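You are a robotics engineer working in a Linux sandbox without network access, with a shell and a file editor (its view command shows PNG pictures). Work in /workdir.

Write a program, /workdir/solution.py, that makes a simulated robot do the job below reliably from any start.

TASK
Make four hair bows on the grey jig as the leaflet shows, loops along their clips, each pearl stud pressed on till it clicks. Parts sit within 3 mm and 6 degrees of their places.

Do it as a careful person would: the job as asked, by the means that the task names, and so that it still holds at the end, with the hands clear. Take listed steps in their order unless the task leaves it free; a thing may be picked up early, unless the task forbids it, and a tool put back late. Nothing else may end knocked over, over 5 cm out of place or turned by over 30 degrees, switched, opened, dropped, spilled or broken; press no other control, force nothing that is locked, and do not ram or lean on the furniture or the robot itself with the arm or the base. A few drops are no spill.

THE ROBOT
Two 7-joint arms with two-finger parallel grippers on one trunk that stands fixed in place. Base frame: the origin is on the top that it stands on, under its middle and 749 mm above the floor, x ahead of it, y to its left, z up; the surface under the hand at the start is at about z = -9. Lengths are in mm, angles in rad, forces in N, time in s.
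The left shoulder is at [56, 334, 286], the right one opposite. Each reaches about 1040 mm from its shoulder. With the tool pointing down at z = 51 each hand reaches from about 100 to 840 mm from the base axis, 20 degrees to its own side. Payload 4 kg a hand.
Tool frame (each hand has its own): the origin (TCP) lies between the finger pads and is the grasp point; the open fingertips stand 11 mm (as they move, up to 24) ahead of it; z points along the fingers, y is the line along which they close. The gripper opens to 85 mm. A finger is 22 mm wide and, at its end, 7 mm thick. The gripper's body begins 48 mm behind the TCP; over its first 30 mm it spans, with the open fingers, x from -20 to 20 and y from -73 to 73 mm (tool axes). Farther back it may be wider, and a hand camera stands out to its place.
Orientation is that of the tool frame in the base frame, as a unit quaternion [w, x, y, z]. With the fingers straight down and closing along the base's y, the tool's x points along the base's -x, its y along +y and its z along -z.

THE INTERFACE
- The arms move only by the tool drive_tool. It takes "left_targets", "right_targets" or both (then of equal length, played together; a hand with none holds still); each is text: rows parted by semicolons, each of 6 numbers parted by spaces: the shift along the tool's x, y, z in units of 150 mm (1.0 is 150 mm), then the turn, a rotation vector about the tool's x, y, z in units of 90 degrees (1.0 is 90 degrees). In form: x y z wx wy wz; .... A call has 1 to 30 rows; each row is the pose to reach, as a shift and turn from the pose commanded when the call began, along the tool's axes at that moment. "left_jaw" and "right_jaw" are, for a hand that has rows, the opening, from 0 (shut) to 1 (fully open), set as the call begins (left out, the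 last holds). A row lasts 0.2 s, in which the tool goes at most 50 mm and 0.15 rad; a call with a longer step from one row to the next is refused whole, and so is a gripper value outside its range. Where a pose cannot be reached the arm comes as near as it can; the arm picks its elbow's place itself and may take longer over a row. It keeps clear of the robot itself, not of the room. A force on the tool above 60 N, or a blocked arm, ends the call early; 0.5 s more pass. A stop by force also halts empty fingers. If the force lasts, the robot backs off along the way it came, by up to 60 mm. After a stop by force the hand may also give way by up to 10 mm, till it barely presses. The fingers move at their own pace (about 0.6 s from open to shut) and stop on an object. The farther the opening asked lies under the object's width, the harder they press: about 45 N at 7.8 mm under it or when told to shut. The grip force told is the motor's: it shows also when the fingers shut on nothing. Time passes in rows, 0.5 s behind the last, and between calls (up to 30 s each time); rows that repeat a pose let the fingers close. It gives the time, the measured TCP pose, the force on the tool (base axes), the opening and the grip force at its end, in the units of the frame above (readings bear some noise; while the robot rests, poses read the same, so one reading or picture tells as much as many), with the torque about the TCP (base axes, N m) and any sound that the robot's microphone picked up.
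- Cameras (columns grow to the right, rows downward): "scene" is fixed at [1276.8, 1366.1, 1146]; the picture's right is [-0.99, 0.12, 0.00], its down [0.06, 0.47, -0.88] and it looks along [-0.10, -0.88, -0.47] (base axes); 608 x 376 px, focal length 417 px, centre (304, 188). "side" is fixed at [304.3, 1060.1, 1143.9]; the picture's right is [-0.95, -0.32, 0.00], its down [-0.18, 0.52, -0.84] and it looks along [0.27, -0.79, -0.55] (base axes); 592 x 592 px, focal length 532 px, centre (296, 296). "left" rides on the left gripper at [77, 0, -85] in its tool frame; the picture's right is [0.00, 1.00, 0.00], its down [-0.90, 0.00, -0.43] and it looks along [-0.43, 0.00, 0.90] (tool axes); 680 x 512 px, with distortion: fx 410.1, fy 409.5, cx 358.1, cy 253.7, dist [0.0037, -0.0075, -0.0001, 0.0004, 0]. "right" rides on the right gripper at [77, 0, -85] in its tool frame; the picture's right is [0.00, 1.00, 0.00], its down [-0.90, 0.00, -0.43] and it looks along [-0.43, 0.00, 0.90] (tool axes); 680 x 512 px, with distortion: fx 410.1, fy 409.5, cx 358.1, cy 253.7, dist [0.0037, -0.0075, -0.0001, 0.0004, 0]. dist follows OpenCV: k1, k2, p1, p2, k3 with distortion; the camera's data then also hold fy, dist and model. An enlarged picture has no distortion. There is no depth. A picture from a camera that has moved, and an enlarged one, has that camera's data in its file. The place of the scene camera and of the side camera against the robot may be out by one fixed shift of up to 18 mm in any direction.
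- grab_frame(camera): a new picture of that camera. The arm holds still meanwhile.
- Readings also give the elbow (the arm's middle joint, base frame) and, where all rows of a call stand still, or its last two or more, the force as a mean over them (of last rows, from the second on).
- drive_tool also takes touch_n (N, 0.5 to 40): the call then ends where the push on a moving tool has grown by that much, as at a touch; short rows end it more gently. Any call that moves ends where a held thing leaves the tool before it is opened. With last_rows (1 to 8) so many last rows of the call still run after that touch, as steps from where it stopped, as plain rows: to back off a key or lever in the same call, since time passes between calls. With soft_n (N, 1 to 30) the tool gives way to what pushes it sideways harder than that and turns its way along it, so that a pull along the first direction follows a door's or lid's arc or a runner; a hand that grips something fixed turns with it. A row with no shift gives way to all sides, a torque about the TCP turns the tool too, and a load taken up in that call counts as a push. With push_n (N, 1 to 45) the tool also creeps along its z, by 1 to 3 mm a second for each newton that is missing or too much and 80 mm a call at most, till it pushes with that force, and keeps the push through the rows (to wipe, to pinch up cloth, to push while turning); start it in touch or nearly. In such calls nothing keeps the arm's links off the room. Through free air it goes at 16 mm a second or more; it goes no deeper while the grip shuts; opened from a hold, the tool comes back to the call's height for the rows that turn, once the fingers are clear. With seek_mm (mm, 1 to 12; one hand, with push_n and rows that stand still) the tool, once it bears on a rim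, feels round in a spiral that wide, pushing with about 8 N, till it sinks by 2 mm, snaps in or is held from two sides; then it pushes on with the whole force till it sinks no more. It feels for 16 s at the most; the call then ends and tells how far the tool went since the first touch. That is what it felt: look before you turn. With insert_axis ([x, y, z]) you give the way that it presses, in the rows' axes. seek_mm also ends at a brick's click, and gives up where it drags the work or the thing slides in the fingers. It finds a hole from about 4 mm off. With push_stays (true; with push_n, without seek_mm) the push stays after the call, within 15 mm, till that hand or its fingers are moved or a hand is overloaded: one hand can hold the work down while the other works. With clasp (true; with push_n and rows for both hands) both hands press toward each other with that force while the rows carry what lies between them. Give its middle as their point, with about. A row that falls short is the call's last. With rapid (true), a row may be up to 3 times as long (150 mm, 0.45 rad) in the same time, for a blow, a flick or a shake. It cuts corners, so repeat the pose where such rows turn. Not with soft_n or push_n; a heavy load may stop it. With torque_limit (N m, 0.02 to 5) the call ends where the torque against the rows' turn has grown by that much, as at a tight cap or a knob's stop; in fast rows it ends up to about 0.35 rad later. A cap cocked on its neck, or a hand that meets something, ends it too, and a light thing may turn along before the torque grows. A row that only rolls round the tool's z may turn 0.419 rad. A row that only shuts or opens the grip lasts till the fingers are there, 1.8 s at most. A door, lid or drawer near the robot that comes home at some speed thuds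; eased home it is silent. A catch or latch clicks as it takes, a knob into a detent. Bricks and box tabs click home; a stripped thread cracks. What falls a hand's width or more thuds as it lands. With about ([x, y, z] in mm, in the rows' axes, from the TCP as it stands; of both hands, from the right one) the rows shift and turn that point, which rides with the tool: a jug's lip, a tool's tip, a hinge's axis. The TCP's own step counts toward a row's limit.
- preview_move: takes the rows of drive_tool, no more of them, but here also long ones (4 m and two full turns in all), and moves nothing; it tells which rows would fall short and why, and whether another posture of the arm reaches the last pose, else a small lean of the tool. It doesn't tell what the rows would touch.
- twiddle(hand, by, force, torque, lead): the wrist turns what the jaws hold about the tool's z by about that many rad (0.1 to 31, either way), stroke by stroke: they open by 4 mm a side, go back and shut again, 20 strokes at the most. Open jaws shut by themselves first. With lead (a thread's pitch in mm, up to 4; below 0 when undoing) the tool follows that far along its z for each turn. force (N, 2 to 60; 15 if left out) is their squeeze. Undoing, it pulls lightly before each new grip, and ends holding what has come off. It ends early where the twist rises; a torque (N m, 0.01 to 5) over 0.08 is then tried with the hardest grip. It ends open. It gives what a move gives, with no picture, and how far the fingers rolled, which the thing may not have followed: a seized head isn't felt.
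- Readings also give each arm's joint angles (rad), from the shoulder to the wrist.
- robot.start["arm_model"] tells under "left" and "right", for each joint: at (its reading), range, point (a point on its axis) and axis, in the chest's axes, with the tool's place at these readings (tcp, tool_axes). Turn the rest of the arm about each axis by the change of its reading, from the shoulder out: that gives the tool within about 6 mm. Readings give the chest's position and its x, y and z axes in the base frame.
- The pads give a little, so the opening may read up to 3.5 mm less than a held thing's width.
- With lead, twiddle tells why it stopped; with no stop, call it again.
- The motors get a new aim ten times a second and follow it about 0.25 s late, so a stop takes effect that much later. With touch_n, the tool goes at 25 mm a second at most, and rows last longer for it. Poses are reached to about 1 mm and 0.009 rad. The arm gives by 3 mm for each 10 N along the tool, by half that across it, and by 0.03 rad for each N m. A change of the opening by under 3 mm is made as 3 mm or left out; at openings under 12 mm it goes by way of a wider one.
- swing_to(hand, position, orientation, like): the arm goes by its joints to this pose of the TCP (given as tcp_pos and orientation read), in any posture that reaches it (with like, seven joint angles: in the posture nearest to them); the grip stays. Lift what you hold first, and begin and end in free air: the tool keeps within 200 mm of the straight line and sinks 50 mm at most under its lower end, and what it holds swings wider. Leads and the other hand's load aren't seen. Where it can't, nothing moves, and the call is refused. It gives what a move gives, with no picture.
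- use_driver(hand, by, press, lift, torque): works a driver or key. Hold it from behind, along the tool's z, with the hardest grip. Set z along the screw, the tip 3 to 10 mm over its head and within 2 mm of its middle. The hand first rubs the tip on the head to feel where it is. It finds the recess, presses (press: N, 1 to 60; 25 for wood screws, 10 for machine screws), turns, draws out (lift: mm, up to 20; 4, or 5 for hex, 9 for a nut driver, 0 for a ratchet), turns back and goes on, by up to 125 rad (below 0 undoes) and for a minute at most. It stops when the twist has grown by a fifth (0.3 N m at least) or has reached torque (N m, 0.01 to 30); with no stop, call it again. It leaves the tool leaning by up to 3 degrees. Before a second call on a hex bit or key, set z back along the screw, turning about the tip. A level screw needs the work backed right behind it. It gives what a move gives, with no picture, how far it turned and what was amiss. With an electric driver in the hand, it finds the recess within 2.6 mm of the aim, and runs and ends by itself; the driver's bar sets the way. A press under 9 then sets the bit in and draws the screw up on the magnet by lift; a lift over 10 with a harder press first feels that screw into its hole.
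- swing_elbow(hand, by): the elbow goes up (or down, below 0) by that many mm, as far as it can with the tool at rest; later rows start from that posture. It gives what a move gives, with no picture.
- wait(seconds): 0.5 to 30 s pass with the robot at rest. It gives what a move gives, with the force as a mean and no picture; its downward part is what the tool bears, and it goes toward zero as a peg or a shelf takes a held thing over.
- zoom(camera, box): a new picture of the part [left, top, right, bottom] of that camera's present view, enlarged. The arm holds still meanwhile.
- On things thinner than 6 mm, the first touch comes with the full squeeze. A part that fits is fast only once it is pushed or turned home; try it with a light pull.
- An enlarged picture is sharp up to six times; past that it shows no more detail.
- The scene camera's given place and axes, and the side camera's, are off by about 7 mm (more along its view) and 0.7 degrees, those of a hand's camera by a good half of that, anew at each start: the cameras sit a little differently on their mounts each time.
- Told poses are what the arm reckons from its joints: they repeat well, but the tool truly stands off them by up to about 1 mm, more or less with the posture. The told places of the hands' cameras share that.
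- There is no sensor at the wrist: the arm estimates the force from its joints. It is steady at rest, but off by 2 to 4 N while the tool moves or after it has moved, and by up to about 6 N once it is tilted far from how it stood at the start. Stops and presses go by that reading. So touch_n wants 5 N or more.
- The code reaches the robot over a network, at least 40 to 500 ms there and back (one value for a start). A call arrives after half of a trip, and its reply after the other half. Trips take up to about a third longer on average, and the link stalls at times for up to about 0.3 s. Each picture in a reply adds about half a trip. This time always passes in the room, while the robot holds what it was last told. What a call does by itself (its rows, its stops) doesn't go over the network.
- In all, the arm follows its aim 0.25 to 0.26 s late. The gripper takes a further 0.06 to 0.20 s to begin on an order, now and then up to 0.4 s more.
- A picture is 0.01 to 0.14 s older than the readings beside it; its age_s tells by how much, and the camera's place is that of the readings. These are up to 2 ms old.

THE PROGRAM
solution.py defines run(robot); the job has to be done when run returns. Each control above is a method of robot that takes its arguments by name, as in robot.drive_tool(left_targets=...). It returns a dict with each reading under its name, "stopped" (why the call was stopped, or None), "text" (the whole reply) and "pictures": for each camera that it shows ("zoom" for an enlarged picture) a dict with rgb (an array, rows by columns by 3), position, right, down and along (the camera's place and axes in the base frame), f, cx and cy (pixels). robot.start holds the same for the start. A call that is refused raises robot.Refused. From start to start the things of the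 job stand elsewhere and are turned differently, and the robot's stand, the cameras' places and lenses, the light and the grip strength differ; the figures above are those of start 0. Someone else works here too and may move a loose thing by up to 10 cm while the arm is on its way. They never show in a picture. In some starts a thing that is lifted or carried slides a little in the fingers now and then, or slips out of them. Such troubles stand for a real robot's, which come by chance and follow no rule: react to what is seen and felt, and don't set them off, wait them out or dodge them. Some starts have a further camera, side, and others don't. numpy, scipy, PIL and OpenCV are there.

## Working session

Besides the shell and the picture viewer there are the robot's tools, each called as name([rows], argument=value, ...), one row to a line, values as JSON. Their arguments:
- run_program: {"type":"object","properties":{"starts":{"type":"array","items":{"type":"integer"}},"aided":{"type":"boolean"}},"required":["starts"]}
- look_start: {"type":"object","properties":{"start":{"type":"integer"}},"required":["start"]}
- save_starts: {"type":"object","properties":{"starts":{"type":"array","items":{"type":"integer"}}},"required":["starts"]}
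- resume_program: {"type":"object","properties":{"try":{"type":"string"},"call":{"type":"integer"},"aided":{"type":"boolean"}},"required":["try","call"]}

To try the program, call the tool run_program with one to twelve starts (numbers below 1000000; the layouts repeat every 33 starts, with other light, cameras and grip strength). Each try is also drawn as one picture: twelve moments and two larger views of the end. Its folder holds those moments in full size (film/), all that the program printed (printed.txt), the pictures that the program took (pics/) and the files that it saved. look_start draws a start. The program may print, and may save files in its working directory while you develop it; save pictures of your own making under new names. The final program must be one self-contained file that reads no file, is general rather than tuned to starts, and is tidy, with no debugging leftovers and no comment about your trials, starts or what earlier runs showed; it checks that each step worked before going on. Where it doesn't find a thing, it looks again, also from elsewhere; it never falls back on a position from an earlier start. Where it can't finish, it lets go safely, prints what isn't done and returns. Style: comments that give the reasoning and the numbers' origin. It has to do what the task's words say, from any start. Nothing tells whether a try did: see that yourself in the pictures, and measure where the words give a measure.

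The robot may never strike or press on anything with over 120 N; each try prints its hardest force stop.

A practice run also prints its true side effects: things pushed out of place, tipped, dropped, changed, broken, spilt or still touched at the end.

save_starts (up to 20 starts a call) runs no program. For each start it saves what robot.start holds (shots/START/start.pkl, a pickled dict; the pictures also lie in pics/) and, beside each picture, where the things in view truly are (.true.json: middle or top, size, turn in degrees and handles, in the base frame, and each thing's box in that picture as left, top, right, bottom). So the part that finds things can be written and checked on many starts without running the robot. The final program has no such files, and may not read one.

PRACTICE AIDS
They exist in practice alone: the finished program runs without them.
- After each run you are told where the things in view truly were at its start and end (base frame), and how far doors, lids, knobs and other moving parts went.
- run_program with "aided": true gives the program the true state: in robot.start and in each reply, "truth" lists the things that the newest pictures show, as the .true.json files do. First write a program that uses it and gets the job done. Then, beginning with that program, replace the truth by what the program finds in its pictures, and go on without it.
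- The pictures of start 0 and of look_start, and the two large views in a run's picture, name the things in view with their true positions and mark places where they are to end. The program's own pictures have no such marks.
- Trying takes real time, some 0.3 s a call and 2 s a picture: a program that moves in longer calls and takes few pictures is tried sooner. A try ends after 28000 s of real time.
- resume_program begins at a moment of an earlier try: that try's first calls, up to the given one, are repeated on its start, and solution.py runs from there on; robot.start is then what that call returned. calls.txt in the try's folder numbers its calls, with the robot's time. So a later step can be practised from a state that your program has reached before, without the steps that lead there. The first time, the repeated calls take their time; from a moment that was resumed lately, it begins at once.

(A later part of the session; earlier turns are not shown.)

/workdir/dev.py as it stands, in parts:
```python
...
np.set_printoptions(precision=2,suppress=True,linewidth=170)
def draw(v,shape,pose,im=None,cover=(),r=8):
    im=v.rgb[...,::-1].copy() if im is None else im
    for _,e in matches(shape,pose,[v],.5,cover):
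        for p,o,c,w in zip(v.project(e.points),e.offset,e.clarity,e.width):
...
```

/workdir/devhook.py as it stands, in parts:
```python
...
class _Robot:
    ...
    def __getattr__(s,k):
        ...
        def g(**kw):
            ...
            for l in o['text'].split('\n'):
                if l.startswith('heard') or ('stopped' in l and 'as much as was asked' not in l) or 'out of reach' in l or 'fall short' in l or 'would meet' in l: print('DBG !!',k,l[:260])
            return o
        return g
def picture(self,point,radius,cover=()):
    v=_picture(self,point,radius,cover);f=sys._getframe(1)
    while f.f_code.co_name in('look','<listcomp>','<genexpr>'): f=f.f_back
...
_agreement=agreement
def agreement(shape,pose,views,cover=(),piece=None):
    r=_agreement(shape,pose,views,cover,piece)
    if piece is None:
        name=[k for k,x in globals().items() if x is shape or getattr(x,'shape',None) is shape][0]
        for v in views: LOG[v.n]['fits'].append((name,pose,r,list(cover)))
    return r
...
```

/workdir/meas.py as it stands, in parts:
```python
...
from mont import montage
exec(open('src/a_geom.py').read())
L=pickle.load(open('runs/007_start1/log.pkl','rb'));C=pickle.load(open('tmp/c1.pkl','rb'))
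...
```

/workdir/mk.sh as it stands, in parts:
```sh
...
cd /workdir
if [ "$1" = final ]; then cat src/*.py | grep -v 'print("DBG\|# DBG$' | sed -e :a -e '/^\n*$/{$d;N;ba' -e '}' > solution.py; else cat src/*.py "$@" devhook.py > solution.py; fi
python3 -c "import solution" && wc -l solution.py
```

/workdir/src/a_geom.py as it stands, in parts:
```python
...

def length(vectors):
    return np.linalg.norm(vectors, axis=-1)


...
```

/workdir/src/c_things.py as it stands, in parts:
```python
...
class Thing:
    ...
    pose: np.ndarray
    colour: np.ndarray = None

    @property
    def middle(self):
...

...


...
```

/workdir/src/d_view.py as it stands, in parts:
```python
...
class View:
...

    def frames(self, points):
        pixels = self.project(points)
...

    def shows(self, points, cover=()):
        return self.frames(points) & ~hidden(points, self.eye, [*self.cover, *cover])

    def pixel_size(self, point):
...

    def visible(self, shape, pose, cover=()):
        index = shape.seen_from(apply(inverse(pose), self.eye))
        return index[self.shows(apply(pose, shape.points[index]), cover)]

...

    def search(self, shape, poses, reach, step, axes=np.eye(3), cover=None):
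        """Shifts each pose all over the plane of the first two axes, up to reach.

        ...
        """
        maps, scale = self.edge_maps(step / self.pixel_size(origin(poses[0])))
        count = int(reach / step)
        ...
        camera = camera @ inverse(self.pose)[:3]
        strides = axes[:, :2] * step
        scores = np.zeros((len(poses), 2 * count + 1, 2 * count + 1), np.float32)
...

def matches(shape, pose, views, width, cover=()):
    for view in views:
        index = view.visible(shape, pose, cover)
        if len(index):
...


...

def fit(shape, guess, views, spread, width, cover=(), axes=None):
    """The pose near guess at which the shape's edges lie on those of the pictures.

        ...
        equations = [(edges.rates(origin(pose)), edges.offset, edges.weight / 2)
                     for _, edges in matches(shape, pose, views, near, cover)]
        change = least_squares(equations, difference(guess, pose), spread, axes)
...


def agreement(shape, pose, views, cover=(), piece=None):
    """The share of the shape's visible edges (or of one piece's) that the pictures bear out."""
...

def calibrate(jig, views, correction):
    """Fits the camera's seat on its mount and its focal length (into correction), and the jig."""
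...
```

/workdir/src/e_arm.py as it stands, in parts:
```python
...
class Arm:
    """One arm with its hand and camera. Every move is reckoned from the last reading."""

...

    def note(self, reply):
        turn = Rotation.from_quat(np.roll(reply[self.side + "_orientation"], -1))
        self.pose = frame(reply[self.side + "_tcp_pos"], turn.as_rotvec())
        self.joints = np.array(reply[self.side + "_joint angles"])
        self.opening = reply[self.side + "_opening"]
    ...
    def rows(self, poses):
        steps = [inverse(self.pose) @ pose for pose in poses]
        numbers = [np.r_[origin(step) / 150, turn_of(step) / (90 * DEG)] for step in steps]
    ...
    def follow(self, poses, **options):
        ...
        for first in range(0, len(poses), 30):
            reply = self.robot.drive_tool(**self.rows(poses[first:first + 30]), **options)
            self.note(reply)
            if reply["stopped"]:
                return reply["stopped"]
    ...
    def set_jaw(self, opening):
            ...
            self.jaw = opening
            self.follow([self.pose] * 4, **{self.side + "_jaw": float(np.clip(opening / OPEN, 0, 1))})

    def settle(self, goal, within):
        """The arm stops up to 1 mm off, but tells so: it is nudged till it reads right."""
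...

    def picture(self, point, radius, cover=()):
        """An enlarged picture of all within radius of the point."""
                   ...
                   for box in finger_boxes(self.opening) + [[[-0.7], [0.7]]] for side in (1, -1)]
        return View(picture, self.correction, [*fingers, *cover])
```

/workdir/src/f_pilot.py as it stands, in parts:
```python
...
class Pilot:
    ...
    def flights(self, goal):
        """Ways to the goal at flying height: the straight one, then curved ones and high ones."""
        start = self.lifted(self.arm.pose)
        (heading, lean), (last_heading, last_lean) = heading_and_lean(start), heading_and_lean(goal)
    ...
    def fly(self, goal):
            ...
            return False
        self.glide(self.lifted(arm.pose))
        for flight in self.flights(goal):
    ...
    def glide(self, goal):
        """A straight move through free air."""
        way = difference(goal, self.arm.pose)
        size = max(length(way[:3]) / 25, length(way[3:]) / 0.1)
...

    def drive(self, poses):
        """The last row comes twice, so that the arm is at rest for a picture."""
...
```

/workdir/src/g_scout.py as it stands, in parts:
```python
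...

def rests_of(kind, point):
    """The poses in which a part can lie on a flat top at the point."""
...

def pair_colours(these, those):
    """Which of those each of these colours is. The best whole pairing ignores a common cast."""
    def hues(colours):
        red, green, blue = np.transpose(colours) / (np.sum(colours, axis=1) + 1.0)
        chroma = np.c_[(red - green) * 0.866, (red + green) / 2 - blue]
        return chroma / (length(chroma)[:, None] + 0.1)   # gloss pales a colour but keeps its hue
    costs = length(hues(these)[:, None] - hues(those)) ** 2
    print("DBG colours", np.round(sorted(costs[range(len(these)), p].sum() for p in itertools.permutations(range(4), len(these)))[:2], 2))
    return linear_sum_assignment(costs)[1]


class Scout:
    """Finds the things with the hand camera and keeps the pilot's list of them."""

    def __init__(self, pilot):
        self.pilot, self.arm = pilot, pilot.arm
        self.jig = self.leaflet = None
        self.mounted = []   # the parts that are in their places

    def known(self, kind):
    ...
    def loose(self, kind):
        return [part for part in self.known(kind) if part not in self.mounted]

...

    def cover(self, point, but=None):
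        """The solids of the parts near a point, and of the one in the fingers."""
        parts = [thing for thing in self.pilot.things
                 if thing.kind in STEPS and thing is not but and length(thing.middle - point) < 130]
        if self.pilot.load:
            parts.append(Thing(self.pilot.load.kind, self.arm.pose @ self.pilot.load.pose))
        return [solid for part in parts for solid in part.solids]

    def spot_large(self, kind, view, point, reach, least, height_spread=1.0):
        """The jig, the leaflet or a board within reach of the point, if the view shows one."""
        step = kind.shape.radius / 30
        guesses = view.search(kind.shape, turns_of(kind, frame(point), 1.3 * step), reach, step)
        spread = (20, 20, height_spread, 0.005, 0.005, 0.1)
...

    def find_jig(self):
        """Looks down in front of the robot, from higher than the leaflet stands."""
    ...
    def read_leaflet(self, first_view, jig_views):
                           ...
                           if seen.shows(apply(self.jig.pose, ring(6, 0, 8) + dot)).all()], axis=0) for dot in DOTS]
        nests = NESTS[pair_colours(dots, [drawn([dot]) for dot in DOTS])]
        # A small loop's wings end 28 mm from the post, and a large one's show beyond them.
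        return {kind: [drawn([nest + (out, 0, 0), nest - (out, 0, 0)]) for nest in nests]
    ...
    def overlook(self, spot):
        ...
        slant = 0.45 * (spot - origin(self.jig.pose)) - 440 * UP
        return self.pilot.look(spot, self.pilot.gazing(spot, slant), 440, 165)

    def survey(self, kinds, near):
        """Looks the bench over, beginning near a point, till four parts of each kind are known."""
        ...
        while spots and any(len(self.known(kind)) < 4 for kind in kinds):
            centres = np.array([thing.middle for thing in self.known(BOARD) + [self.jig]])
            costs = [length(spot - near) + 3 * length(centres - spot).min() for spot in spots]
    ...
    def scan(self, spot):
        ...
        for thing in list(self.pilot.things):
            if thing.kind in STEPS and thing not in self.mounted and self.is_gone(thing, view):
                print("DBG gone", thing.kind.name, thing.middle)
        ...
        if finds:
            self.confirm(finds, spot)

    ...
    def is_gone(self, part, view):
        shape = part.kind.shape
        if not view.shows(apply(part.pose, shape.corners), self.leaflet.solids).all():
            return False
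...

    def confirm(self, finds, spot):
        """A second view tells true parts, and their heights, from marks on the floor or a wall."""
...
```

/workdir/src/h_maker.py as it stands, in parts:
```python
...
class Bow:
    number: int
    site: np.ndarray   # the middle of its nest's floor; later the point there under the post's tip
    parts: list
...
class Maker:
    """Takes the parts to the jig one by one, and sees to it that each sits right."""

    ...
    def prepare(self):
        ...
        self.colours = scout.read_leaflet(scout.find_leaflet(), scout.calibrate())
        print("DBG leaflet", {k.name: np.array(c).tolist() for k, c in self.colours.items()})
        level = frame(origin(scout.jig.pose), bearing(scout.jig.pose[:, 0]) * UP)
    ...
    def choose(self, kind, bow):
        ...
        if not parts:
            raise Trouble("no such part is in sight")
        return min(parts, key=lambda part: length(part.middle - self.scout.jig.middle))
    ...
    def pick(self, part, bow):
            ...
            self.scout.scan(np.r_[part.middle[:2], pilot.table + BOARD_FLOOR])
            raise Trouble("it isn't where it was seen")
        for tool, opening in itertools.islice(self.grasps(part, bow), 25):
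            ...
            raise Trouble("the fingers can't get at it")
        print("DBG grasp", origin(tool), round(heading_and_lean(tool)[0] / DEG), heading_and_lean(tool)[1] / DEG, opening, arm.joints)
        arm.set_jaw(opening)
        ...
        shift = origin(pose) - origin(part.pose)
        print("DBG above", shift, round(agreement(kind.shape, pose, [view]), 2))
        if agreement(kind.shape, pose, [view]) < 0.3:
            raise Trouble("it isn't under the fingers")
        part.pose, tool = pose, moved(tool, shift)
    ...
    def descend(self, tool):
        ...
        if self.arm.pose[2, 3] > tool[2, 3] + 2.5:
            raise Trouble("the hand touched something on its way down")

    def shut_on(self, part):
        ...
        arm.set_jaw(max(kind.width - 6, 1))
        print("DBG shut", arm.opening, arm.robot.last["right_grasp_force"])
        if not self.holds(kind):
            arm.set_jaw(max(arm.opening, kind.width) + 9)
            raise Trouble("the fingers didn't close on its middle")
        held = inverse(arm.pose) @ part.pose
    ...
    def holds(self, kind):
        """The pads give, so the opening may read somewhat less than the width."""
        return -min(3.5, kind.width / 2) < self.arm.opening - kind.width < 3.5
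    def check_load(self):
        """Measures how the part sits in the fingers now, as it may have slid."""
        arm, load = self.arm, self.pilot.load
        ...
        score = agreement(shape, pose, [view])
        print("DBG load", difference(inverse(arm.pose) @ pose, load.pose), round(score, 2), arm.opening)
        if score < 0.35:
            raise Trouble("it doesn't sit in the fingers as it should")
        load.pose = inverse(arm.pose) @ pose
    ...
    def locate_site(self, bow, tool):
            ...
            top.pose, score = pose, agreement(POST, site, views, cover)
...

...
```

View /workdir/tmp/m.png

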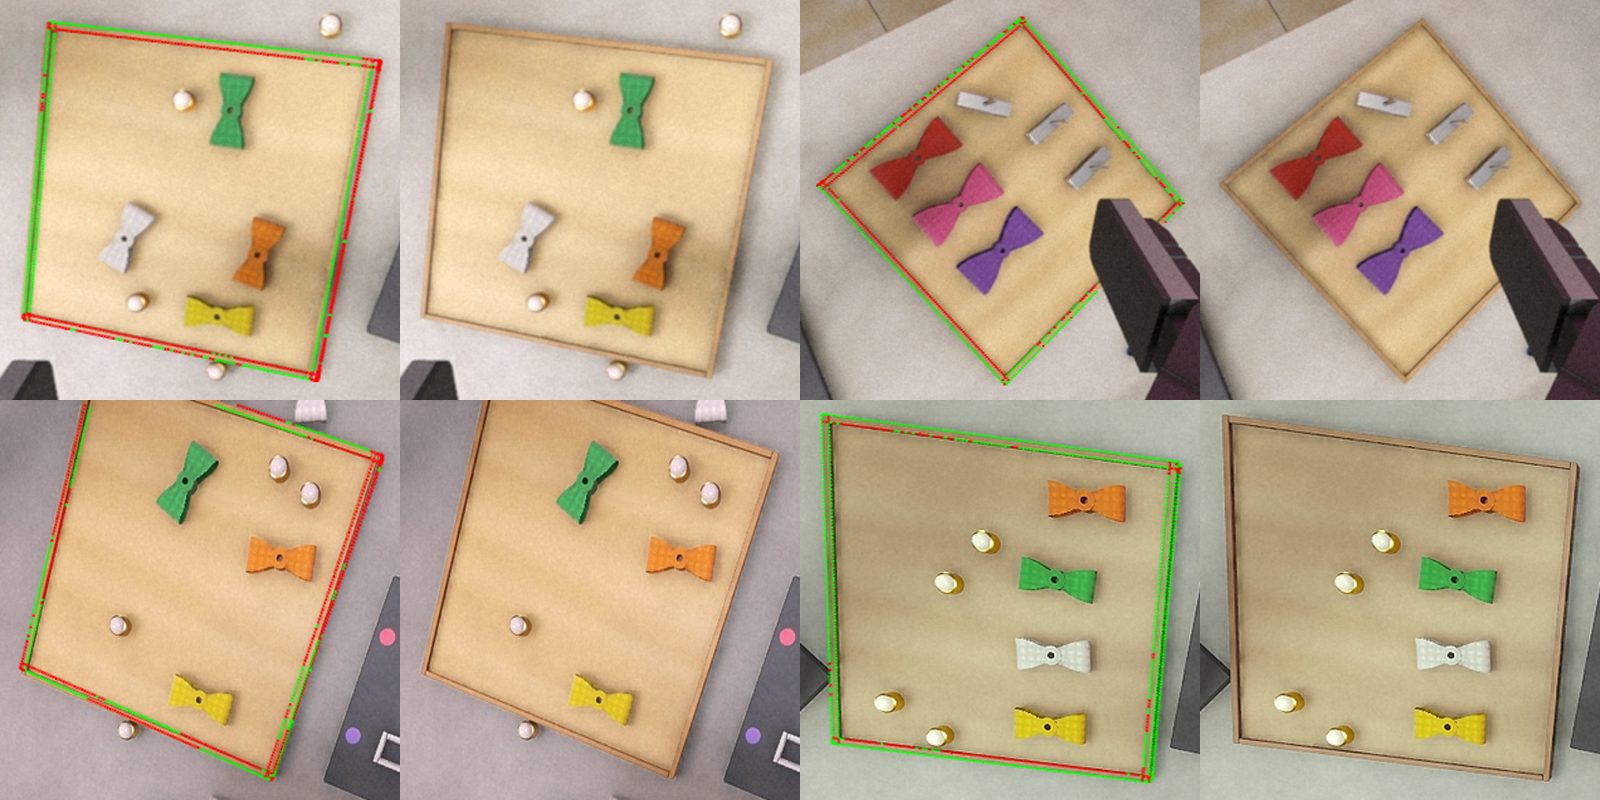

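```bash
cd /workdir && cp -r src old/src_010 && python3 - <<'E'
import re
def sub(f,a,b,n=1):
    s=open(f).read();assert s.count(a)>=1,(f,a);assert n==0 or s.count(a)==n,(f,a,s.count(a));open(f,'w').write(s.replace(a,b))
def between(f,a,b,new):
    s=open(f).read();i=s.index(a);j=s.index(b,i) if b else len(s);open(f,'w').write(s[:i]+new+s[j:])
open('ed.py','w').write('''def sub(f,a,b,n=1):
    f='/workdir/src/'+f+'.py' if '.' not in f else f
    s=open(f).read();assert s.count(a)>=1,(f,a);assert n==0 or s.count(a)==n,(f,a,s.count(a));open(f,'w').write(s.replace(a,b))
def between(f,a,b,new):
    f='/workdir/src/'+f+'.py' if '.' not in f else f
    s=open(f).read();i=s.index(a);j=s.index(b,i) if b else len(s);open(f,'w').write(s[:i]+new+s[j:])
''')
f='src/a_geom.py'
sub(f,'''def length(vectors):''','''def line_to(goal, pose, stride):
    """Poses on the straight way to goal, at most stride and 0.1 rad apart."""
    way = difference(goal, pose)
    count = int(max(length(way[:3]) / stride, length(way[3:]) / 0.1)) + 1
    return [moved(pose, way[:3] * k / count, way[3:] * k / count) for k in range(1, count + 1)]


def length(vectors):''')
f='src/c_things.py'
sub(f,'''    colour: np.ndarray = None
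''','''    colour: np.ndarray = None
    mounted: bool = False
''')
f='src/d_view.py'
sub(f,'''    def shows(self, points, cover=()):
        return self.frames(points) & ~hidden(points, self.eye, [*self.cover, *cover])
''','''    def shows(self, points):
        pixels = self.project(points)
        inside = ((pixels > 3) & (pixels < np.array(self.rgb.shape[1::-1]) - 4)).all(axis=-1)
        return inside & ~hidden(points, self.eye, self.cover)
''')
between(f,'    def frames(self','    def shows(','')
sub(f,'def visible(self, shape, pose, cover=()):','def visible(self, shape, pose):')
sub(f,'shape.points[index]), cover)]','shape.points[index]))]')
between(f,'    def search(','        maps, scale = self.edge_maps','''    def search(self, shape, poses, reach, step):
        """Shifts each pose all over its level, up to reach.

        Yields (score, pose) for the places where the picture has the shape's edges, the best first.
        """
''')
sub(f,'strides = axes[:, :2] * step','strides = np.eye(3, 2) * step')
sub(f,''' if cover is None \\
                else self.visible(shape, pose, cover)
            if len(index) < 10:
                continue
''','\n')
sub(f,'def matches(shape, pose, views, width, cover=()):','def matches(shape, pose, views, width):')
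sub(f,'view.visible(shape, pose, cover)','view.visible(shape, pose)')
sub(f,'spread, width, cover=(), axes=None):','spread, width, axes=None):')
sub(f,'views, near, cover)]','views, near)]')
between(f,'def agreement(','def calibrate(','''def agreement(shape, pose, views, piece=None):
    """The share of the shape's visible edges that the pictures bear out.

    A telling piece, such as the clip's post, can be made to count as much as the whole.
    """
    found, total = np.zeros(2), np.zeros(2)
    for _, edges in matches(shape, pose, views, 0.5):
        spans = np.array([edges.span, edges.span * (piece is None or shape.piece[edges.index] == piece)])
        found += spans @ (edges.clarity * np.exp(-(edges.offset / edges.width) ** 2))
        total += spans.sum(axis=1)
    return np.sqrt(np.prod(found / np.maximum(total, 8.0)))   # less edge than this, in mm, proves little


def best_fit(shape, guesses, views, spread, width, axes=None, piece=None):
    """Fits from several guesses, as an edge may be taken for its neighbour. Gives (agreement, pose)."""
    poses = [fit(shape, guess, views, spread, width, axes) for guess in guesses]
    return max(((agreement(shape, pose, views, piece), pose) for pose in poses),
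               key=lambda entry: entry[0], default=(0.0, None))


def triangulate(shape, poses, views, rises):
    """Seeks a part round the poses in the first view. The other view tells which rise it has."""
    guesses = []
    for _, pose in itertools.islice(views[0].search(shape, poses, 12, 1), 3):
        ray = apply(pose, shape.middle) - views[0].eye
        guesses += [moved(pose, ray * rise / ray[2]) for rise in rises]
    guesses.sort(key=lambda guess: -agreement(shape, guess, views, piece=0))
    return best_fit(shape, poses[:1] + guesses[:3], views, (4, 4, 4, 0.05, 0.05, 0.1), 1.5, piece=0)


def locate(part, views, rises):
    """(agreement, pose) of a part that lies about as thought, or else tipped by up to 50 degrees."""
    shape = part.kind.shape
    score, pose = triangulate(shape, [part.pose], views, rises)
    if score < 0.6:
        tips = [(a, b, 0) for a, b in itertools.product(range(-48, 49, 8), repeat=2) if np.hypot(a, b) <= 50]
        tipped = triangulate(shape, [moved(part.pose, turn=np.radians(tip)) for tip in tips], views, rises)
        if tipped[0] > score + 0.1:   # among so many poses, one always fits a little better
            return tipped
    return score, pose


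''')
f='src/e_arm.py'
between(f,'    def note(','        self.joints = np','''    def note(self, reply, aim=None):
        """Takes the readings, and keeps track of the commanded pose from which rows count.

        That pose isn't told, and the joints follow it in steps of about 1 mm at the tool.
        So it is reckoned from the rows, and drawn only gently towards the readings.
        """
        turn = Rotation.from_quat(np.roll(reply[self.side + "_orientation"], -1))
        self.pose = self.aim = frame(reply[self.side + "_tcp_pos"], turn.as_rotvec())
        if aim is not None and not reply["stopped"] and "out of reach" not in reply["text"]:
            off = difference(self.pose, aim)
            if length(off[:3]) < 4:
                self.aim = moved(aim, off[:3] / 5, off[3:] / 5)
''')
sub(f,'''    """One arm with its hand and camera. Every move is reckoned from the last reading."""''','''    """One arm with its hand and camera."""''')
sub(f,'steps = [inverse(self.pose) @ pose','steps = [inverse(self.aim) @ pose')
sub(f,'''            reply = self.robot.drive_tool(**self.rows(poses[first:first + 30]), **options)
            self.note(reply)
''','''            batch = poses[first:first + 30]
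            reply = self.robot.drive_tool(**self.rows(batch), **options)
            self.note(reply, None if "push_n" in options else batch[-1])
''')
sub(f,'self.follow([self.pose] * 4,','self.follow([self.aim] * 4,')
between(f,'    def settle(','    def picture(','''    def feel(self, goal):
        """Goes straight and slowly to the goal, or to a touch of 7 N, clear of the reading's drift.

        A drift or a graze may stop it too, so it goes on for as long as it gets any farther.
        """
        for _ in range(5):
            before = origin(self.pose)
            stopped = self.follow(line_to(goal, self.aim, 3), touch_n=7)
            if stopped and "left the tool" in stopped:
                raise Trouble(stopped)
            if not stopped or length(origin(self.pose) - before) < 1:
                break
        return length(origin(goal) - origin(self.pose))

''')
sub(f,'def picture(self, point, radius, cover=()):','def picture(self, point, radius):')
sub(f,'[*fingers, *cover])','fingers)')
f='src/f_pilot.py'
between(f,'        way = difference(goal, self.arm.pose)','    def drive(','''        if not np.allclose(goal, self.arm.aim, atol=0.002):
            self.drive(line_to(goal, self.arm.aim, 25))

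    def rise(self):
        """Goes straight up to flying height."""
        if self.lowest(self.arm.aim) < self.table + FLYING_HEIGHT - 2:
            self.glide(self.lifted(self.arm.aim))

''')
sub(f,'start = self.lifted(self.arm.pose)','start = self.arm.aim')
sub(f,'self.glide(self.lifted(arm.pose))','self.rise()')
f='src/g_scout.py'
between(f,'def pair_colours','class Scout','''def pair_colours(these, those):
    """Tells by their numbers which of these colours matches which of those.

    The best whole pairing is taken, but for a pair that is plainly not the nearest.
    """
    def hues(colours):
        red, green, blue = np.transpose(colours) / (np.sum(colours, axis=1) + 1.0)
        chroma = np.c_[(red - green) * 0.866, (red + green) / 2 - blue]
        return chroma / (length(chroma)[:, None] + 0.1)   # gloss pales a colour but keeps its hue
    costs = length(hues(these)[:, None] - hues(those)) ** 2   # red and pink, the closest, make about 0.1
    print("DBG colours", np.sort(costs, axis=1)[:, :2].round(3).tolist())
    return {i: j for i, j in zip(*linear_sum_assignment(costs)) if costs[i, j] < costs[i].min() + 0.05}


''')
sub(f,'''        self.mounted = []   # the parts that are in their places
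''','')
sub(f,'if part not in self.mounted]','if not part.mounted]')
sub(f,'thing not in self.mounted and','not thing.mounted and')
between(f,'    def cover(self','    def spot_large','''    def cover(self, point, but=None):
        """The solids of the parts near a point."""
        return [solid for thing in self.pilot.things for solid in thing.solids
                if thing.kind in STEPS and thing is not but and length(thing.middle - point) < 130]

''')
between(f,'        guesses = view.search(kind.shape, turns_of','    def find_jig','''        found = view.search(kind.shape, turns_of(kind, frame(point), 1.3 * step), reach, step)
        guesses = [guess for score, guess in itertools.islice(found, 5) if score > 0.45]
        spread = (20, 20, height_spread, 0.001, 0.001, 0.1)
        score, pose = best_fit(kind.shape, guesses, [view], spread, step)
        if score > 0.25:   # it may have caught on the wrong side of a rim, 5 mm wide
            guesses = [pose] + [pose @ frame(shift) for shift in ring(5, 0, 8)]
            score, pose = best_fit(kind.shape, guesses, [view], spread, 2)
        print("DBG spot", kind.name, round(score, 2), score and origin(pose))
        return Thing(kind, pose) if score > least else None

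''')
sub(f,'least, height_spread=1.0)','least, height_spread=0.1)')
sub(f,'''        nests = NESTS[pair_colours(dots, [drawn([dot]) for dot in DOTS])]
''','''        pairs = pair_colours(dots, [drawn([dot]) for dot in DOTS])
        if len(pairs) < 4:
            raise Trouble("the dots on the jig aren't those of the leaflet")
        nests = NESTS[list(pairs.values())]
''')
sub(f,'''        return self.pilot.look(spot, self.pilot.gazing(spot, slant), 440, 165)
''','''        view = self.pilot.look(spot, self.pilot.gazing(spot, slant), 440, 165)
        view.cover += self.leaflet.solids
        return view
''')
between(f,'    def survey(','            centres = np','''    def survey(self, enough, near):
        """Looks the bench over, beginning near a point, till enough() says so."""
        spots = self.stations()
        while spots and not enough():
''')
sub(f,'apply(part.pose, shape.corners), self.leaflet.solids).all()','apply(part.pose, shape.corners)).all()')
between(f,'    def confirm(',None,'''    def confirm(self, finds):
        """A second view tells true parts, and their heights, from marks on the floor or a wall."""
        if not any(self.pilot.fly(self.arm.aim @ frame((0, aside, 0))) for aside in (70, -70)):
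            return
        rated = []
        for part, first in finds:
            shape = part.kind.shape
            views = [first, self.arm.picture(part.middle, shape.radius + 12)]
            _, part.pose = locate(part, views, range(-6, 43, 6))   # it may have fallen on a bow
            if part.kind in (LARGE, SMALL):
                wings = oblong(0.6 * shape.radius, 4, 10)
                part.colour = first.colour(apply(part.pose, np.concatenate([wings + p for p in ring(2, 0, 8)])))
            rated.append((min(agreement(shape, part.pose, [view], piece=0) for view in views), part))
            print("DBG conf", part.kind.name, part.middle.round(), np.round([origin(part.pose)[2] - self.pilot.table, rated[-1][0]], 2), T(part))
        for score, part in sorted(rated, key=lambda entry: -entry[0]):
            others = [thing for thing in self.pilot.things if thing.kind in STEPS]
            bottom = apply(part.pose, part.kind.shape.corners)[:, 2].min() - self.pilot.table
            if score > 0.48 and bottom > -5 and not any(self.clash(part, other) for other in others):
                self.pilot.things.append(part)
                print("DBG new", part.kind.name, part.middle.round())

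    @staticmethod
    def clash(part, other):
        """Whether two parts can't both be there. Only on a post do they come very near."""
        return length(part.middle - other.middle) < 13 and (part.kind is other.kind or not other.mounted)

    def measure(self, part, tool):
        """Fits the part to two close views, taken with the hand turned like tool."""
        shape, views = part.kind.shape, []
        for aside in (35, -35):
            views.append(self.pilot.look(part.middle, tool, 190, shape.radius + 12, aside))
            views[-1].cover += self.cover(part.middle, but=part)
        score, pose = locate(part, views, range(-9, 10, 3))
        print("DBG measure", part.kind.name, origin(pose), np.round([origin(pose)[2] - self.pilot.table, tilt_of(pose) / DEG, score], 2), T(Thing(part.kind, pose)))
        # The views tell its height to a millimetre or so. What it lies flat on tells it better.
        flat = best_fit(shape, self.rests_near(part.kind, pose), views, (2, 2, 0.01, 1e-4, 1e-4, 0.05), 1, piece=0)
        if flat[0] > max(score - 0.15, 0.45):
            score, pose = flat
            print("DBG flat", round(score, 2), T(Thing(part.kind, pose)))
        if score > 0.45:
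            part.pose = pose
        return score > 0.45

    def rests_near(self, kind, pose):
        """Yields the pose laid flat on the bench, a board or the jig, if it is nearly so."""
        for level in (0, BOARD_FLOOR, JIG_HEIGHT):
            for rest in rests_of(kind, (self.pilot.table + level) * UP):
                axis = 0 if tilt_of(rest) < 0.5 else 2
                rest = moved(rest, turn=UP * (bearing(pose[:, axis]) - bearing(rest[:, axis])))
                shift = apply(pose, kind.shape.middle) - apply(rest, kind.shape.middle)
                if abs(shift[2]) < 3 and np.allclose(abs(pose[2, :3]), abs(rest[2, :3]), atol=0.1):
                    yield moved(rest, shift * (1, 1, 0))


''')
sub(f,'self.confirm(finds, spot)','self.confirm(finds)')
E
cat > src/h_plan.py <<'E'
# ----------------------------------------------------------------------------
# Planning grips
# ----------------------------------------------------------------------------

def grips_of(part, drop):
    """Yields (tool, hold) that pinch the part's round middle, hold mm inside the pads' edges.

    The hand may lean about the line along which it closes, which does not disturb the part.
    That gives it reach, and lets it stand up a part that lies on its side. With drop, the
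    fingertips may reach that much farther down the part, which then can't be set right down.
    """
    kind, up = part.kind, part.pose[2, :3]
    floor, pinch = kind.grip
    ground = (kind.shape.corners @ up).min() + 1.8
    if kind in (LARGE, SMALL):   # the pads only just fit into the waist between the wings
        headings, pitches, offsets = np.radians([0, 180]), range(-12, 13, 6), (0,)
    else:
        headings = np.radians(range(0, 360, 15)) + (bearing(up) if up[2] < 0.98 else 0)
        pitches, offsets = range(-102, 103, 6), (0, 3.5, -3.5, 7, -7)
    depths = np.arange(15, 1.9, -0.25)   # of the fingertips beyond the pinch
    for heading, pitch in itertools.product(headings, pitches):
        tool = tool_pose(pinch * UP, heading) @ frame(turn=(0, pitch * DEG, 0))
        # The tips have to clear what the part lies on now, and what it will sit on.
        x, y, z = (np.array([UP, up]) @ tool[:3, :3]).T
        room = (pinch - floor + drop, pinch * up[2] - ground) - PAD * abs(x) - 18 * abs(y)
        for offset in offsets if z[1] < -0.45 else ():
            for depth in depths[(room + offset * x + depths[:, None] * z >= 0).all(axis=1)][:1]:
                grip = tool @ frame((offset, 0, depth - fingertip(kind.width)))
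                yield part.pose @ grip, min(1.5 * depth, PAD - abs(offset))


@dataclass
class Goal:
    """Where a part is to go: any of the poses, on top of the parts below."""
    poses: list
    below: list = ()
    drop: float = 0.0   # how far the poses are above where it will come to rest


class Planner:
    """Chooses how a part is gripped, so that the arm can both take it and put it down."""

    def __init__(self, pilot):
        self.pilot, self.arm = pilot, pilot.arm
        self.failed = []   # (tool, opening) with which the hand didn't get a part

    def strain(self, tool):
        """Small for an upright hand with its last joint mid range."""
        twist = wrap(bearing(tool[:, 1]) - bearing(self.arm.shoulder - origin(tool)) - 90 * DEG)
        return 1 + tool[2, 2] + 0.003 * twist ** 2

    def is_open_to(self, tool, boxes, obstacles, ease):
        """Whether the hand can come straight down to the pose from flying height."""
        rise = origin(self.pilot.lifted(tool, FLYING_HEIGHT + 18)) - origin(tool)
        return (self.pilot.lowest(tool) > self.pilot.table - 3
                and all(self.pilot.allows(moved(tool, f * rise), boxes, obstacles, ease) for f in (0, 1, 0.3)))

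    def obstacles_round(self, kind, pose, but):
        """Leaves out what a part with this pose lies on, which its grips reckon with."""
        obstacles = self.pilot.obstacles(but)
        return obstacles[obstacles[:, 2] > apply(pose, kind.shape.corners)[:, 2].min() + 2.5] + UP

    def setting(self, part, held, goal):
        """The best pose of the tool that brings the part, so held, to the goal; or None."""
        boxes = hand_boxes(part.kind.width + 10, 2)
        obstacles = self.obstacles_round(part.kind, goal.poses[0], [part, *goal.below])
        tools = sorted((pose @ inverse(held) for pose in goal.poses), key=self.strain)
        return next((tool for tool in tools if self.is_open_to(tool, boxes, obstacles, 0.3)), None)

    def grasps(self, part, goal):
        """Yields (tool, opening) that suit both the part and the goal; roomy, upright, firm ones first."""
        # Only a part that is threaded on the post may be gripped round it.
        round_it = [other for other in goal.below if length((other.middle - part.middle)[:2]) < 3]
        obstacles = self.obstacles_round(part.kind, part.pose, [part, *round_it])
        carry, options = goal.poses[0] @ inverse(part.pose), []
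        for tool, hold in grips_of(part, goal.drop):
            upright = -(carry @ tool)[2, 2]
            cost = self.strain(tool) + 1 - upright + 0.1 / hold
            # To less than 12 mm the fingers would go by way of a wider opening.
            for extra, gap, margin in ((0, 5, 3), (0.1, 3, 1), (0.5, 2, 0)) if upright > 0.45 else ():
                opening = max(part.kind.width + 2 * gap, 12.5)
                failures = sum(wide == opening and length(difference(tool, other) * (1, 1, 1, 30, 30, 30)) < 12
                               for other, wide in self.failed)
                options.append((cost + extra + 0.3 * failures, tool, opening, margin))
        for _, tool, opening, margin in sorted(options, key=lambda option: option[0]):
            if (self.is_open_to(tool, hand_boxes(opening, margin), obstacles, 0.22)
                    and self.setting(part, inverse(tool) @ part.pose, goal) is not None):
                yield tool, opening

    def free_spots(self, part):
        """The six roomiest spots on the jig, on the boards and on the bench between them."""
        tops = [thing for thing in self.pilot.things if thing.kind in (JIG, BOARD)]
        grid = np.array(list(itertools.product(range(-480, 481, 40), range(-480, 481, 40), [0])))
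        outline = faces_of(np.concatenate([apply(top.pose, top.kind.shape.corners)[:, :2] for top in tops]))
        spots = []
        for top in tops:
            if top.kind is JIG:
                bench = origin(top.pose) - JIG_HEIGHT * UP + grid
                spots += [origin(top.pose), *bench[(bench[:, :2] @ outline.T[:2] + outline.T[2] < -30).all(axis=1)]]
            else:
                spots += [*apply(top.pose, grid[abs(grid).max(axis=1) <= 80] + BOARD_FLOOR * UP)]
        obstacles = self.pilot.obstacles([part])
        room = np.array([length((obstacles[obstacles[:, 2] > spot[2] + 2] - spot)[:, :2]).min() for spot in spots])
        return [spots[k] for k in np.argsort(-room)[:6] if room[k] > part.kind.shape.radius + 4]

    def stopover(self, part, goal):
        """A free spot from which the part can be taken to the goal, for one that can't as it lies."""
        kind = part.kind
        for spot in self.free_spots(part):
            upright, *lying = rests_of(kind, spot)
            # The pads are longer than a stud: stood up from its side, it is let go a little early.
            rests = [(upright, drop) for drop in ((0, 5, 9) if kind is STUD else (0,))]
            for rest, drop in rests + [(rest, 0) for rest in lying]:
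                for turn in range(0, 360, 45) if kind.period or rest is not upright else (0,):
                    pose = moved(rest, turn=turn * DEG * UP)
                    pose = moved(pose, (spot - apply(pose, kind.shape.middle)) * (1, 1, 0))
                    poses = [pose] if rest is not upright else likes_of(kind, moved(pose, drop * UP))
                    stop = Goal(poses, drop=drop)
                    if any(self.grasps(part, stop)) and any(self.grasps(Thing(kind, pose), goal)):
                        return stop
        raise Trouble("the fingers can't get at it")


E
rm src/h_maker.py; cat > src/i_maker.py <<'E'
# ----------------------------------------------------------------------------
# Making the bows
# ----------------------------------------------------------------------------

TRIES = 6   # for each part of each bow


@dataclass(eq=False)
class Bow:
    number: int
    site: np.ndarray   # the middle of its nest's floor; later the point there under the post's tip
    parts: list
    clicked: bool = False

    def goal_for(self, kind):
        return Goal(likes_of(kind, self.site @ frame(kind.seat * UP)), list(self.parts))

    def misfit(self, part):
        """The shift and turn that would take the part to its place."""
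        return min((difference(pose, part.pose) for pose in self.goal_for(part.kind).poses),
                   key=lambda way: length(way[3:]))


class Maker:
    """Takes the parts to the jig one by one, and sees to it that each sits right."""

    def __init__(self, arm):
        self.arm, self.pilot = arm, Pilot(arm)
        self.scout, self.planner = Scout(self.pilot), Planner(self.pilot)
        self.bows = []
        self.colours = {}
        self.source = None   # the tool's pose where it took its load

    def prepare(self):
        scout = self.scout
        scout.find_jig()
        self.colours = scout.read_leaflet(scout.find_leaflet(), scout.calibrate())
        print("DBG leaflet", {k.name: np.array(c).tolist() for k, c in self.colours.items()})
        level = frame(origin(scout.jig.pose), bearing(scout.jig.pose[:, 0]) * UP)
        self.bows = [Bow(number, level @ frame(nest), []) for number, nest in enumerate(NESTS)]
        scout.survey(lambda: all(len(scout.known(kind)) >= 4 for kind in STEPS), scout.jig.middle)

    def candidates(self, kind, bow):
        """The loose parts that may go on the bow: any clip or stud, but only the loop of its colour."""
        parts = self.scout.known(kind)
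        if parts and kind in self.colours:
            pairs = pair_colours([part.colour for part in parts], self.colours[kind])
            parts = [parts[k] for k, number in pairs.items() if number == bow.number]
        return [part for part in parts if not part.mounted]

    def choose(self, kind, bow):
        self.scout.survey(lambda: self.candidates(kind, bow), origin(self.arm.pose))
        parts = self.candidates(kind, bow)
        if not parts:
            raise Trouble("no such part is in sight")
        return min(parts, key=lambda part: length(part.middle - origin(bow.site)) + 300 * part.tries)

    def pick(self, part, goal):
        arm, pilot, kind = self.arm, self.pilot, part.kind
        for tool, opening in itertools.islice(self.planner.grasps(part, goal), 40):
            if pilot.fly(tool) and arm.can_follow([tool]):
                break
        else:
            raise Trouble("the arm can't get at it")
        print("DBG grasp", origin(tool), round(heading_and_lean(tool)[0] / DEG), heading_and_lean(tool)[1][:2] / DEG, opening, origin(inverse(tool) @ part.pose))
        self.planner.failed.append((tool, opening))
        arm.set_jaw(opening)
        top = apply(part.pose, kind.shape.corners)[:, 2].max()
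        self.descend(pilot.lifted(tool, top + 6 - pilot.table))
        view = arm.picture(part.middle, kind.shape.radius + 8)
        view.cover += self.scout.cover(part.middle, but=part)
        score, pose = best_fit(kind.shape, [part.pose], [view], (2, 2, 0.1, 0.002, 0.002, 0.02), 1.5)
        print("DBG above", origin(pose) - origin(part.pose), round(score, 2))
        if score < 0.35 or length(origin(pose) - origin(part.pose)) > 2.5:
            raise Trouble("it isn't under the fingers")
        self.descend(tool)
        self.shut_on(part)
        self.planner.failed.pop()

    def descend(self, tool):
        if self.arm.feel(tool) > 2.5:
            raise Trouble("the hand touched something on its way down")

    def shut_on(self, part):
        arm, kind = self.arm, part.kind
        held = inverse(arm.pose) @ part.pose
        arm.set_jaw(max(kind.width - 6, 1))
        print("DBG shut", arm.opening, arm.robot.last["right_grasp_force"], origin(held))
        if not self.holds(kind):
            arm.set_jaw(max(arm.opening, kind.width) + 9)
            raise Trouble("the fingers didn't close on its middle")
        # The pads have centred the part and laid its axis flat against them.
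        held = moved(held, turn=turn_between(held[:3, 2], unit(held[:3, 2] * (1, 0, 1))))
        held[1, 3] = 0
        self.scout.forget(part)
        self.pilot.load, self.source = replace(part, pose=held), arm.aim

    def holds(self, kind):
        """The pads give, so the opening may read somewhat less than the width."""
        return -min(3.5, kind.width / 2) < self.arm.opening - kind.width < 3.5

    def check_load(self):
        """Measures how the part sits in the fingers now, as it may have slid."""
        arm, load = self.arm, self.pilot.load
        shape = load.kind.shape
        view = arm.picture(apply(arm.pose, load.middle), shape.radius + 12)
        guess, axes = arm.pose @ load.pose, tool_pose(UP, bearing(arm.pose[:, 1]) - 90 * DEG)[:3, :3]
        guesses = [moved(guess, -slide * UP) for slide in (0, -2, 2, 4, 7)]
        score, pose = best_fit(shape, guesses, [view], (0.1, 0.3, 2, 0.002, 0.005, 0.05), 1.5, axes)
        print("DBG load", difference(inverse(arm.pose) @ pose, load.pose) / (1, 1, 1, DEG, DEG, DEG), round(score, 2), arm.opening, T(Thing(load.kind, pose), arm.pose))
        if score < 0.35:
            raise Trouble("it doesn't sit in the fingers as it should")
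        load.pose = inverse(arm.pose) @ pose

    def locate_site(self, bow, tool):
        """Measures the nest or the post afresh, past the fingers and their load on either side."""
        arm, load, views = self.arm, self.pilot.load, []
        for aside in (36, -36):
            self.pilot.glide(tool @ frame((0, aside, 0)))
            views.append(arm.picture(origin(bow.site) + UP * (25 if bow.parts else 0), 42))
            views[-1].cover += load.kind.shape.solids_at(arm.pose @ load.pose)
        level = (3, 3, 0.01, 1e-4, 1e-4, 1e-4)   # its height is known better than these views tell it
        if bow.parts:
            top = bow.parts[-1]
            guesses = [moved(top.pose, shift) for shift in np.r_[[(0, 0, 0)], ring(1.5, 0, 4)]]
            score, pose = best_fit(top.kind.shape, guesses, views, (*level[:5], 0.1), 1.5, piece=0)
            site = moved(bow.site, (origin(pose) - origin(bow.site)) * (1, 1, 0))
            for view in views:
                view.cover += self.scout.cover(origin(site), but=bow.parts[0])
            clear, post = best_fit(POST, [site], views, level, 1)
            print("DBG post", origin(post) - origin(site), round(clear, 2))
            site = post if clear > 0.4 else site
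        else:
            for view in views:
                view.cover += self.scout.cover(origin(bow.site))
            nest = frame(NESTS[bow.number])
            score, pose = best_fit(JIG.shape, [bow.site @ inverse(nest)], views, level, 1.5)
            site = pose @ nest
        print("DBG site", bow.number, origin(site) - origin(bow.site), round(score, 2))
        if score < 0.35:
            raise Trouble("its place on the jig doesn't look as it should")
        bow.site = moved(bow.site, origin(site) - origin(bow.site))

    def carry(self, goal, aside=0):
        """Flies the load over the goal. Gives the tool's pose that would set it there."""
        load = self.pilot.load
        tool = self.planner.setting(load, load.pose, goal)
        if tool is None or not self.pilot.fly(tool @ frame((0, aside, 0))):
            raise Trouble("the arm can't bring it to its place")
        return tool

    def line_up(self, goal, tool):
        """Hovers over the goal and corrects the tool's pose for how the load sits now."""
        self.pilot.glide(self.pilot.lifted(tool))
        self.check_load()
        tools = [pose @ inverse(self.pilot.load.pose) for pose in goal.poses]
        return min(tools, key=lambda other: length(difference(other, tool)[3:]))

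    def insert(self, bow):
        """Brings the load into the nest or onto the post, by sight, and down it by touch."""
        kind = self.pilot.load.kind
        travel = (POST_HEIGHT if bow.parts else NEST_HEIGHT) - kind.seat
        for _ in range(3):
            tool = self.carry(bow.goal_for(kind), 36)
            self.locate_site(bow, self.pilot.lifted(tool))
            tool = self.line_up(bow.goal_for(kind), tool)
            # The play is 0.5 mm a side, and the post's tapered tip adds 1 mm.
            # If the part lands on a rim, it is lifted and tried about that far to each side.
            for nudge in np.r_[[(0, 0, 0)], ring(1.5 if bow.parts else 1.0, 0, 6)[[0, 3, 1, 4, 2, 5]]]:
                aim = moved(tool, apply(frame(turn=UP * (bearing(tool[:, 1]) + 90 * DEG)), nudge))
                self.pilot.glide(moved(aim, UP * (travel + 4)))
                self.arm.feel(moved(aim, -1.5 * UP))
                print("DBG down", nudge[:2], difference(self.arm.pose, aim)[:3], self.arm.force, self.arm.opening)
                if self.arm.pose[2, 3] - aim[2, 3] < 0.55 * travel:
                    return
                self.pilot.glide(moved(aim, UP * (travel + 4)))
        raise Trouble("it doesn't go down in its place")

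    def set_down(self, tool):
        self.arm.feel(moved(tool, -UP))
        self.release()

    def release(self):
        """Opens the fingers and lifts them clear. Gives the part, where it should now be."""
        arm, load = self.arm, self.pilot.load
        part = replace(load, pose=arm.pose @ load.pose)
        arm.set_jaw(load.kind.width + 10)
        self.pilot.load = None
        self.pilot.things.append(part)
        self.pilot.rise()
        return part

    def press(self, bow):
        """Presses on the pearl with the shut fingertips, harder each time, till the click is heard."""
        arm, pilot = self.arm, self.pilot
        height = STUD.seat + STUD.shape.corners[:, 2].max() + fingertip(0)
        tool = pilot.gazing(origin(bow.site) + height * UP, -UP)
        arm.set_jaw(0)
        if not pilot.fly(tool):
            raise Trouble("the hand can't come over the stud")
        arm.feel(moved(tool, -UP))
        print("DBG touch", origin(arm.pose) - origin(tool))
        for force in (14, 22, 30, 38, 45):   # push fits take up to about 42 N
            if not self.clicked():
                arm.follow([arm.aim] * 6, push_n=force)
                print("DBG push", force, origin(arm.pose) - origin(tool), arm.force, arm.opening)
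        pilot.rise()

    def clicked(self):
        return any("snap" in sound or "click" in sound for sound in self.arm.sounds)

    def sits_in(self, part, bow):
        """Looks whether the part is down in its place, and once more from the side if it seems not."""
        for turn in (0, 70):
            seen = self.scout.measure(part, self.pilot.gazing(part.middle, -UP, turn * DEG))
            off = bow.misfit(part)
            print("DBG misfit", off / (1, 1, 1, DEG, DEG, DEG), self.arm.sounds)
            if seen and length(off[:2]) < 2.5 and abs(off[2]) < 3.5 and length(off[3:5]) < 6 * DEG:
                part.pose = moved(part.pose, off[2] * UP, off[3:] * (1, 1, 0))
                return True
        return False

    def mount(self, kind, bow):
        """Fetches the part, sets it in its place and checks it there."""
        print("DBG ====", kind.name, bow.number)
        part, goal = self.choose(kind, bow), bow.goal_for(kind)
        part.tries += 1
        tool, opening = next(self.planner.grasps(part, goal), (self.pilot.gazing(part.middle, -UP), 25))
        self.arm.set_jaw(opening)
        if not self.scout.measure(part, tool):
            self.scout.forget(part)
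            raise Trouble("it isn't where it was seen")
        if not any(self.planner.grasps(part, goal)):
            stop = self.planner.stopover(part, goal)
            print("DBG stopover", origin(stop.poses[0]), stop.poses[0][:3, 2], stop.drop)
            self.pick(part, stop)
            self.set_down(self.line_up(stop, self.carry(stop)))
            return
        self.pick(part, goal)
        self.arm.sounds.clear()
        self.insert(bow)
        part = self.release()
        if not self.sits_in(part, bow):
            raise Trouble("it doesn't sit in its place")
        if kind is STUD and not self.clicked():
            self.press(bow)
            self.sits_in(part, bow)
        bow.clicked = self.clicked()
        part.mounted = True
        bow.parts.append(part)

    def recover(self):
        """Puts back what the hand still holds, and looks at how things lie where it went wrong."""
        arm, pilot = self.arm, self.pilot
        spot = np.r_[origin(arm.pose)[:2], pilot.table + BOARD_FLOOR]
        arm.picture(spot, WHOLE)   # DBG
        if pilot.load and self.holds(pilot.load.kind):
            if not pilot.fly(self.source):
                raise Trouble("the arm can't take the part back")
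            self.set_down(self.source)
        pilot.load = None
        pilot.rise()
        arm.set_jaw(OPEN)
        self.scout.scan(spot)

    def work(self):
        self.prepare()
        for kind, bow in itertools.product(STEPS, self.bows):
            for _ in range(TRIES):
                try:
                    if len(bow.parts) == STEPS.index(kind):
                        self.mount(kind, bow)
                except Trouble as trouble:
                    print(f"The {kind.name} for bow {bow.number + 1}: {trouble}")
                    self.recover()


def run(robot):
    left, right = Arm(robot, "left"), Arm(robot, "right")
    left.swing(tool_pose(left.shoulder + 400 * towards(60 * DEG) + 80 * UP, -120 * DEG))
    maker = Maker(right)
    maker.pilot.glide(moved(right.pose, UP * (400 - right.pose[2, 3])))
    right.swing(tool_pose(origin(right.pose), bearing(right.shoulder - origin(right.pose))))
    maker.work()
    print([(len(bow.parts), bow.clicked) for bow in maker.bows])
E
python3 - <<'E'
from ed import *
sub('c_things','''    mounted: bool = False
''','''    mounted: bool = False
    tries: int = 0
''')
sub('g_scout','''def rests_of(''','''def likes_of(kind, pose):
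    """The poses in which an upright part looks the same."""
    return [pose @ frame(turn=turn * UP) for turn in np.arange(0, 6.28, kind.period or 30 * DEG)]


def rests_of(''')
f='devhook.py'
sub(f,'def picture(self,point,radius,cover=()):\n    v=_picture(self,point,radius,cover)','''TRUTH=[]
def T(part,tool=None):
    """measured minus true"""
    c=[t for t in TRUTH if part.kind.name.split()[0] in t['name']]
    if not c: return ''
    t=min(c,key=lambda t:length(t['centre']-part.middle));d=part.middle-t['centre']
    if length(d)>25: return 'T?'
    if tool is not None: d=d@tool[:3,:3]
    return 'T%s yaw %.1f tilt %d'%(d.round(1),wrap(bearing(part.pose[:,0])/DEG-t['yaw'],180) if part.kind.period else 0,t.get('tilt',0))
def picture(self,point,radius):
    v=_picture(self,point,radius);TRUTH[:]=self.robot.last.get('truth') or []''')
sub(f,'''def agreement(shape,pose,views,cover=(),piece=None):
    r=_agreement(shape,pose,views,cover,piece)
    if piece is None:''','''def agreement(shape,pose,views,piece=None):
    r=_agreement(shape,pose,views,piece)
    if 1:''')
sub(f,'(name,pose,r,list(cover))','(name,pose,r)')
sub(f,"('stopped' in l and 'as much as was asked' not in l)","('stopped' in l and 'as much as was asked' not in l)")
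sub('dev.py','im=None,cover=(),r=8','im=None,r=8');sub('dev.py','.5,cover)','.5)')
s=open('show.py').read().replace(',cover','');open('show.py','w').write(s)
E
./mk.sh; cat plan.py | head -30
```

```text
1600 solution.py
import json,cv2,numpy as np,glob
from mont import montage
def truth(i):
    out=[]
    for k in (i,i+33):
      for f in glob.glob(f'shots/{k}/pics/*.true.json'):
        for t in json.load(open(f))['things']:
            if not any(u['name']==t['name'] and np.linalg.norm(np.subtract(u['centre'],t['centre']))<12 for u in out): out.append(t)
    return out
if __name__=='__main__':
  ims=[]
  for i in range(20):
    im=np.full((480,480,3),255,np.uint8);P=lambda p:(int(240-p[1]*.42-20),int(440-p[0]*.42))
    for y in(330,-330):
        cv2.circle(im,P((60,y)),20,(0,0,0),-1)
        for r in(245,725):cv2.circle(im,P((60,y)),int(r*.42),(200,200,200),1)
    cv2.circle(im,P((0,0)),23,(0,0,0),-1)
    T=truth(i)
    for t in T:
        a=np.radians(t['yaw']);R=np.array([[np.cos(a),-np.sin(a)],[np.sin(a),np.cos(a)]])
        c=np.array([[1,1],[1,-1],[-1,-1],[-1,1]])*np.array(t['size'][:2])/2@R.T+t['centre'][:2]
        col={'bow clip':(255,0,0),'pearl stud':(0,140,200),'large ribbon loop':(0,0,255),'small ribbon loop':(0,160,0)}.get(t['name'],(90,90,90))
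        cv2.polylines(im,[np.array([P(p) for p in c])],True,col,1,cv2.LINE_AA)
    print(i,len(T),{t['name'] for t in T}-{'bow clip','pearl stud','large ribbon loop','small ribbon loop'})
    ims.append(im)
  cv2.imwrite('tmp/m.png',montage(ims,5,400,list(range(20))))
```

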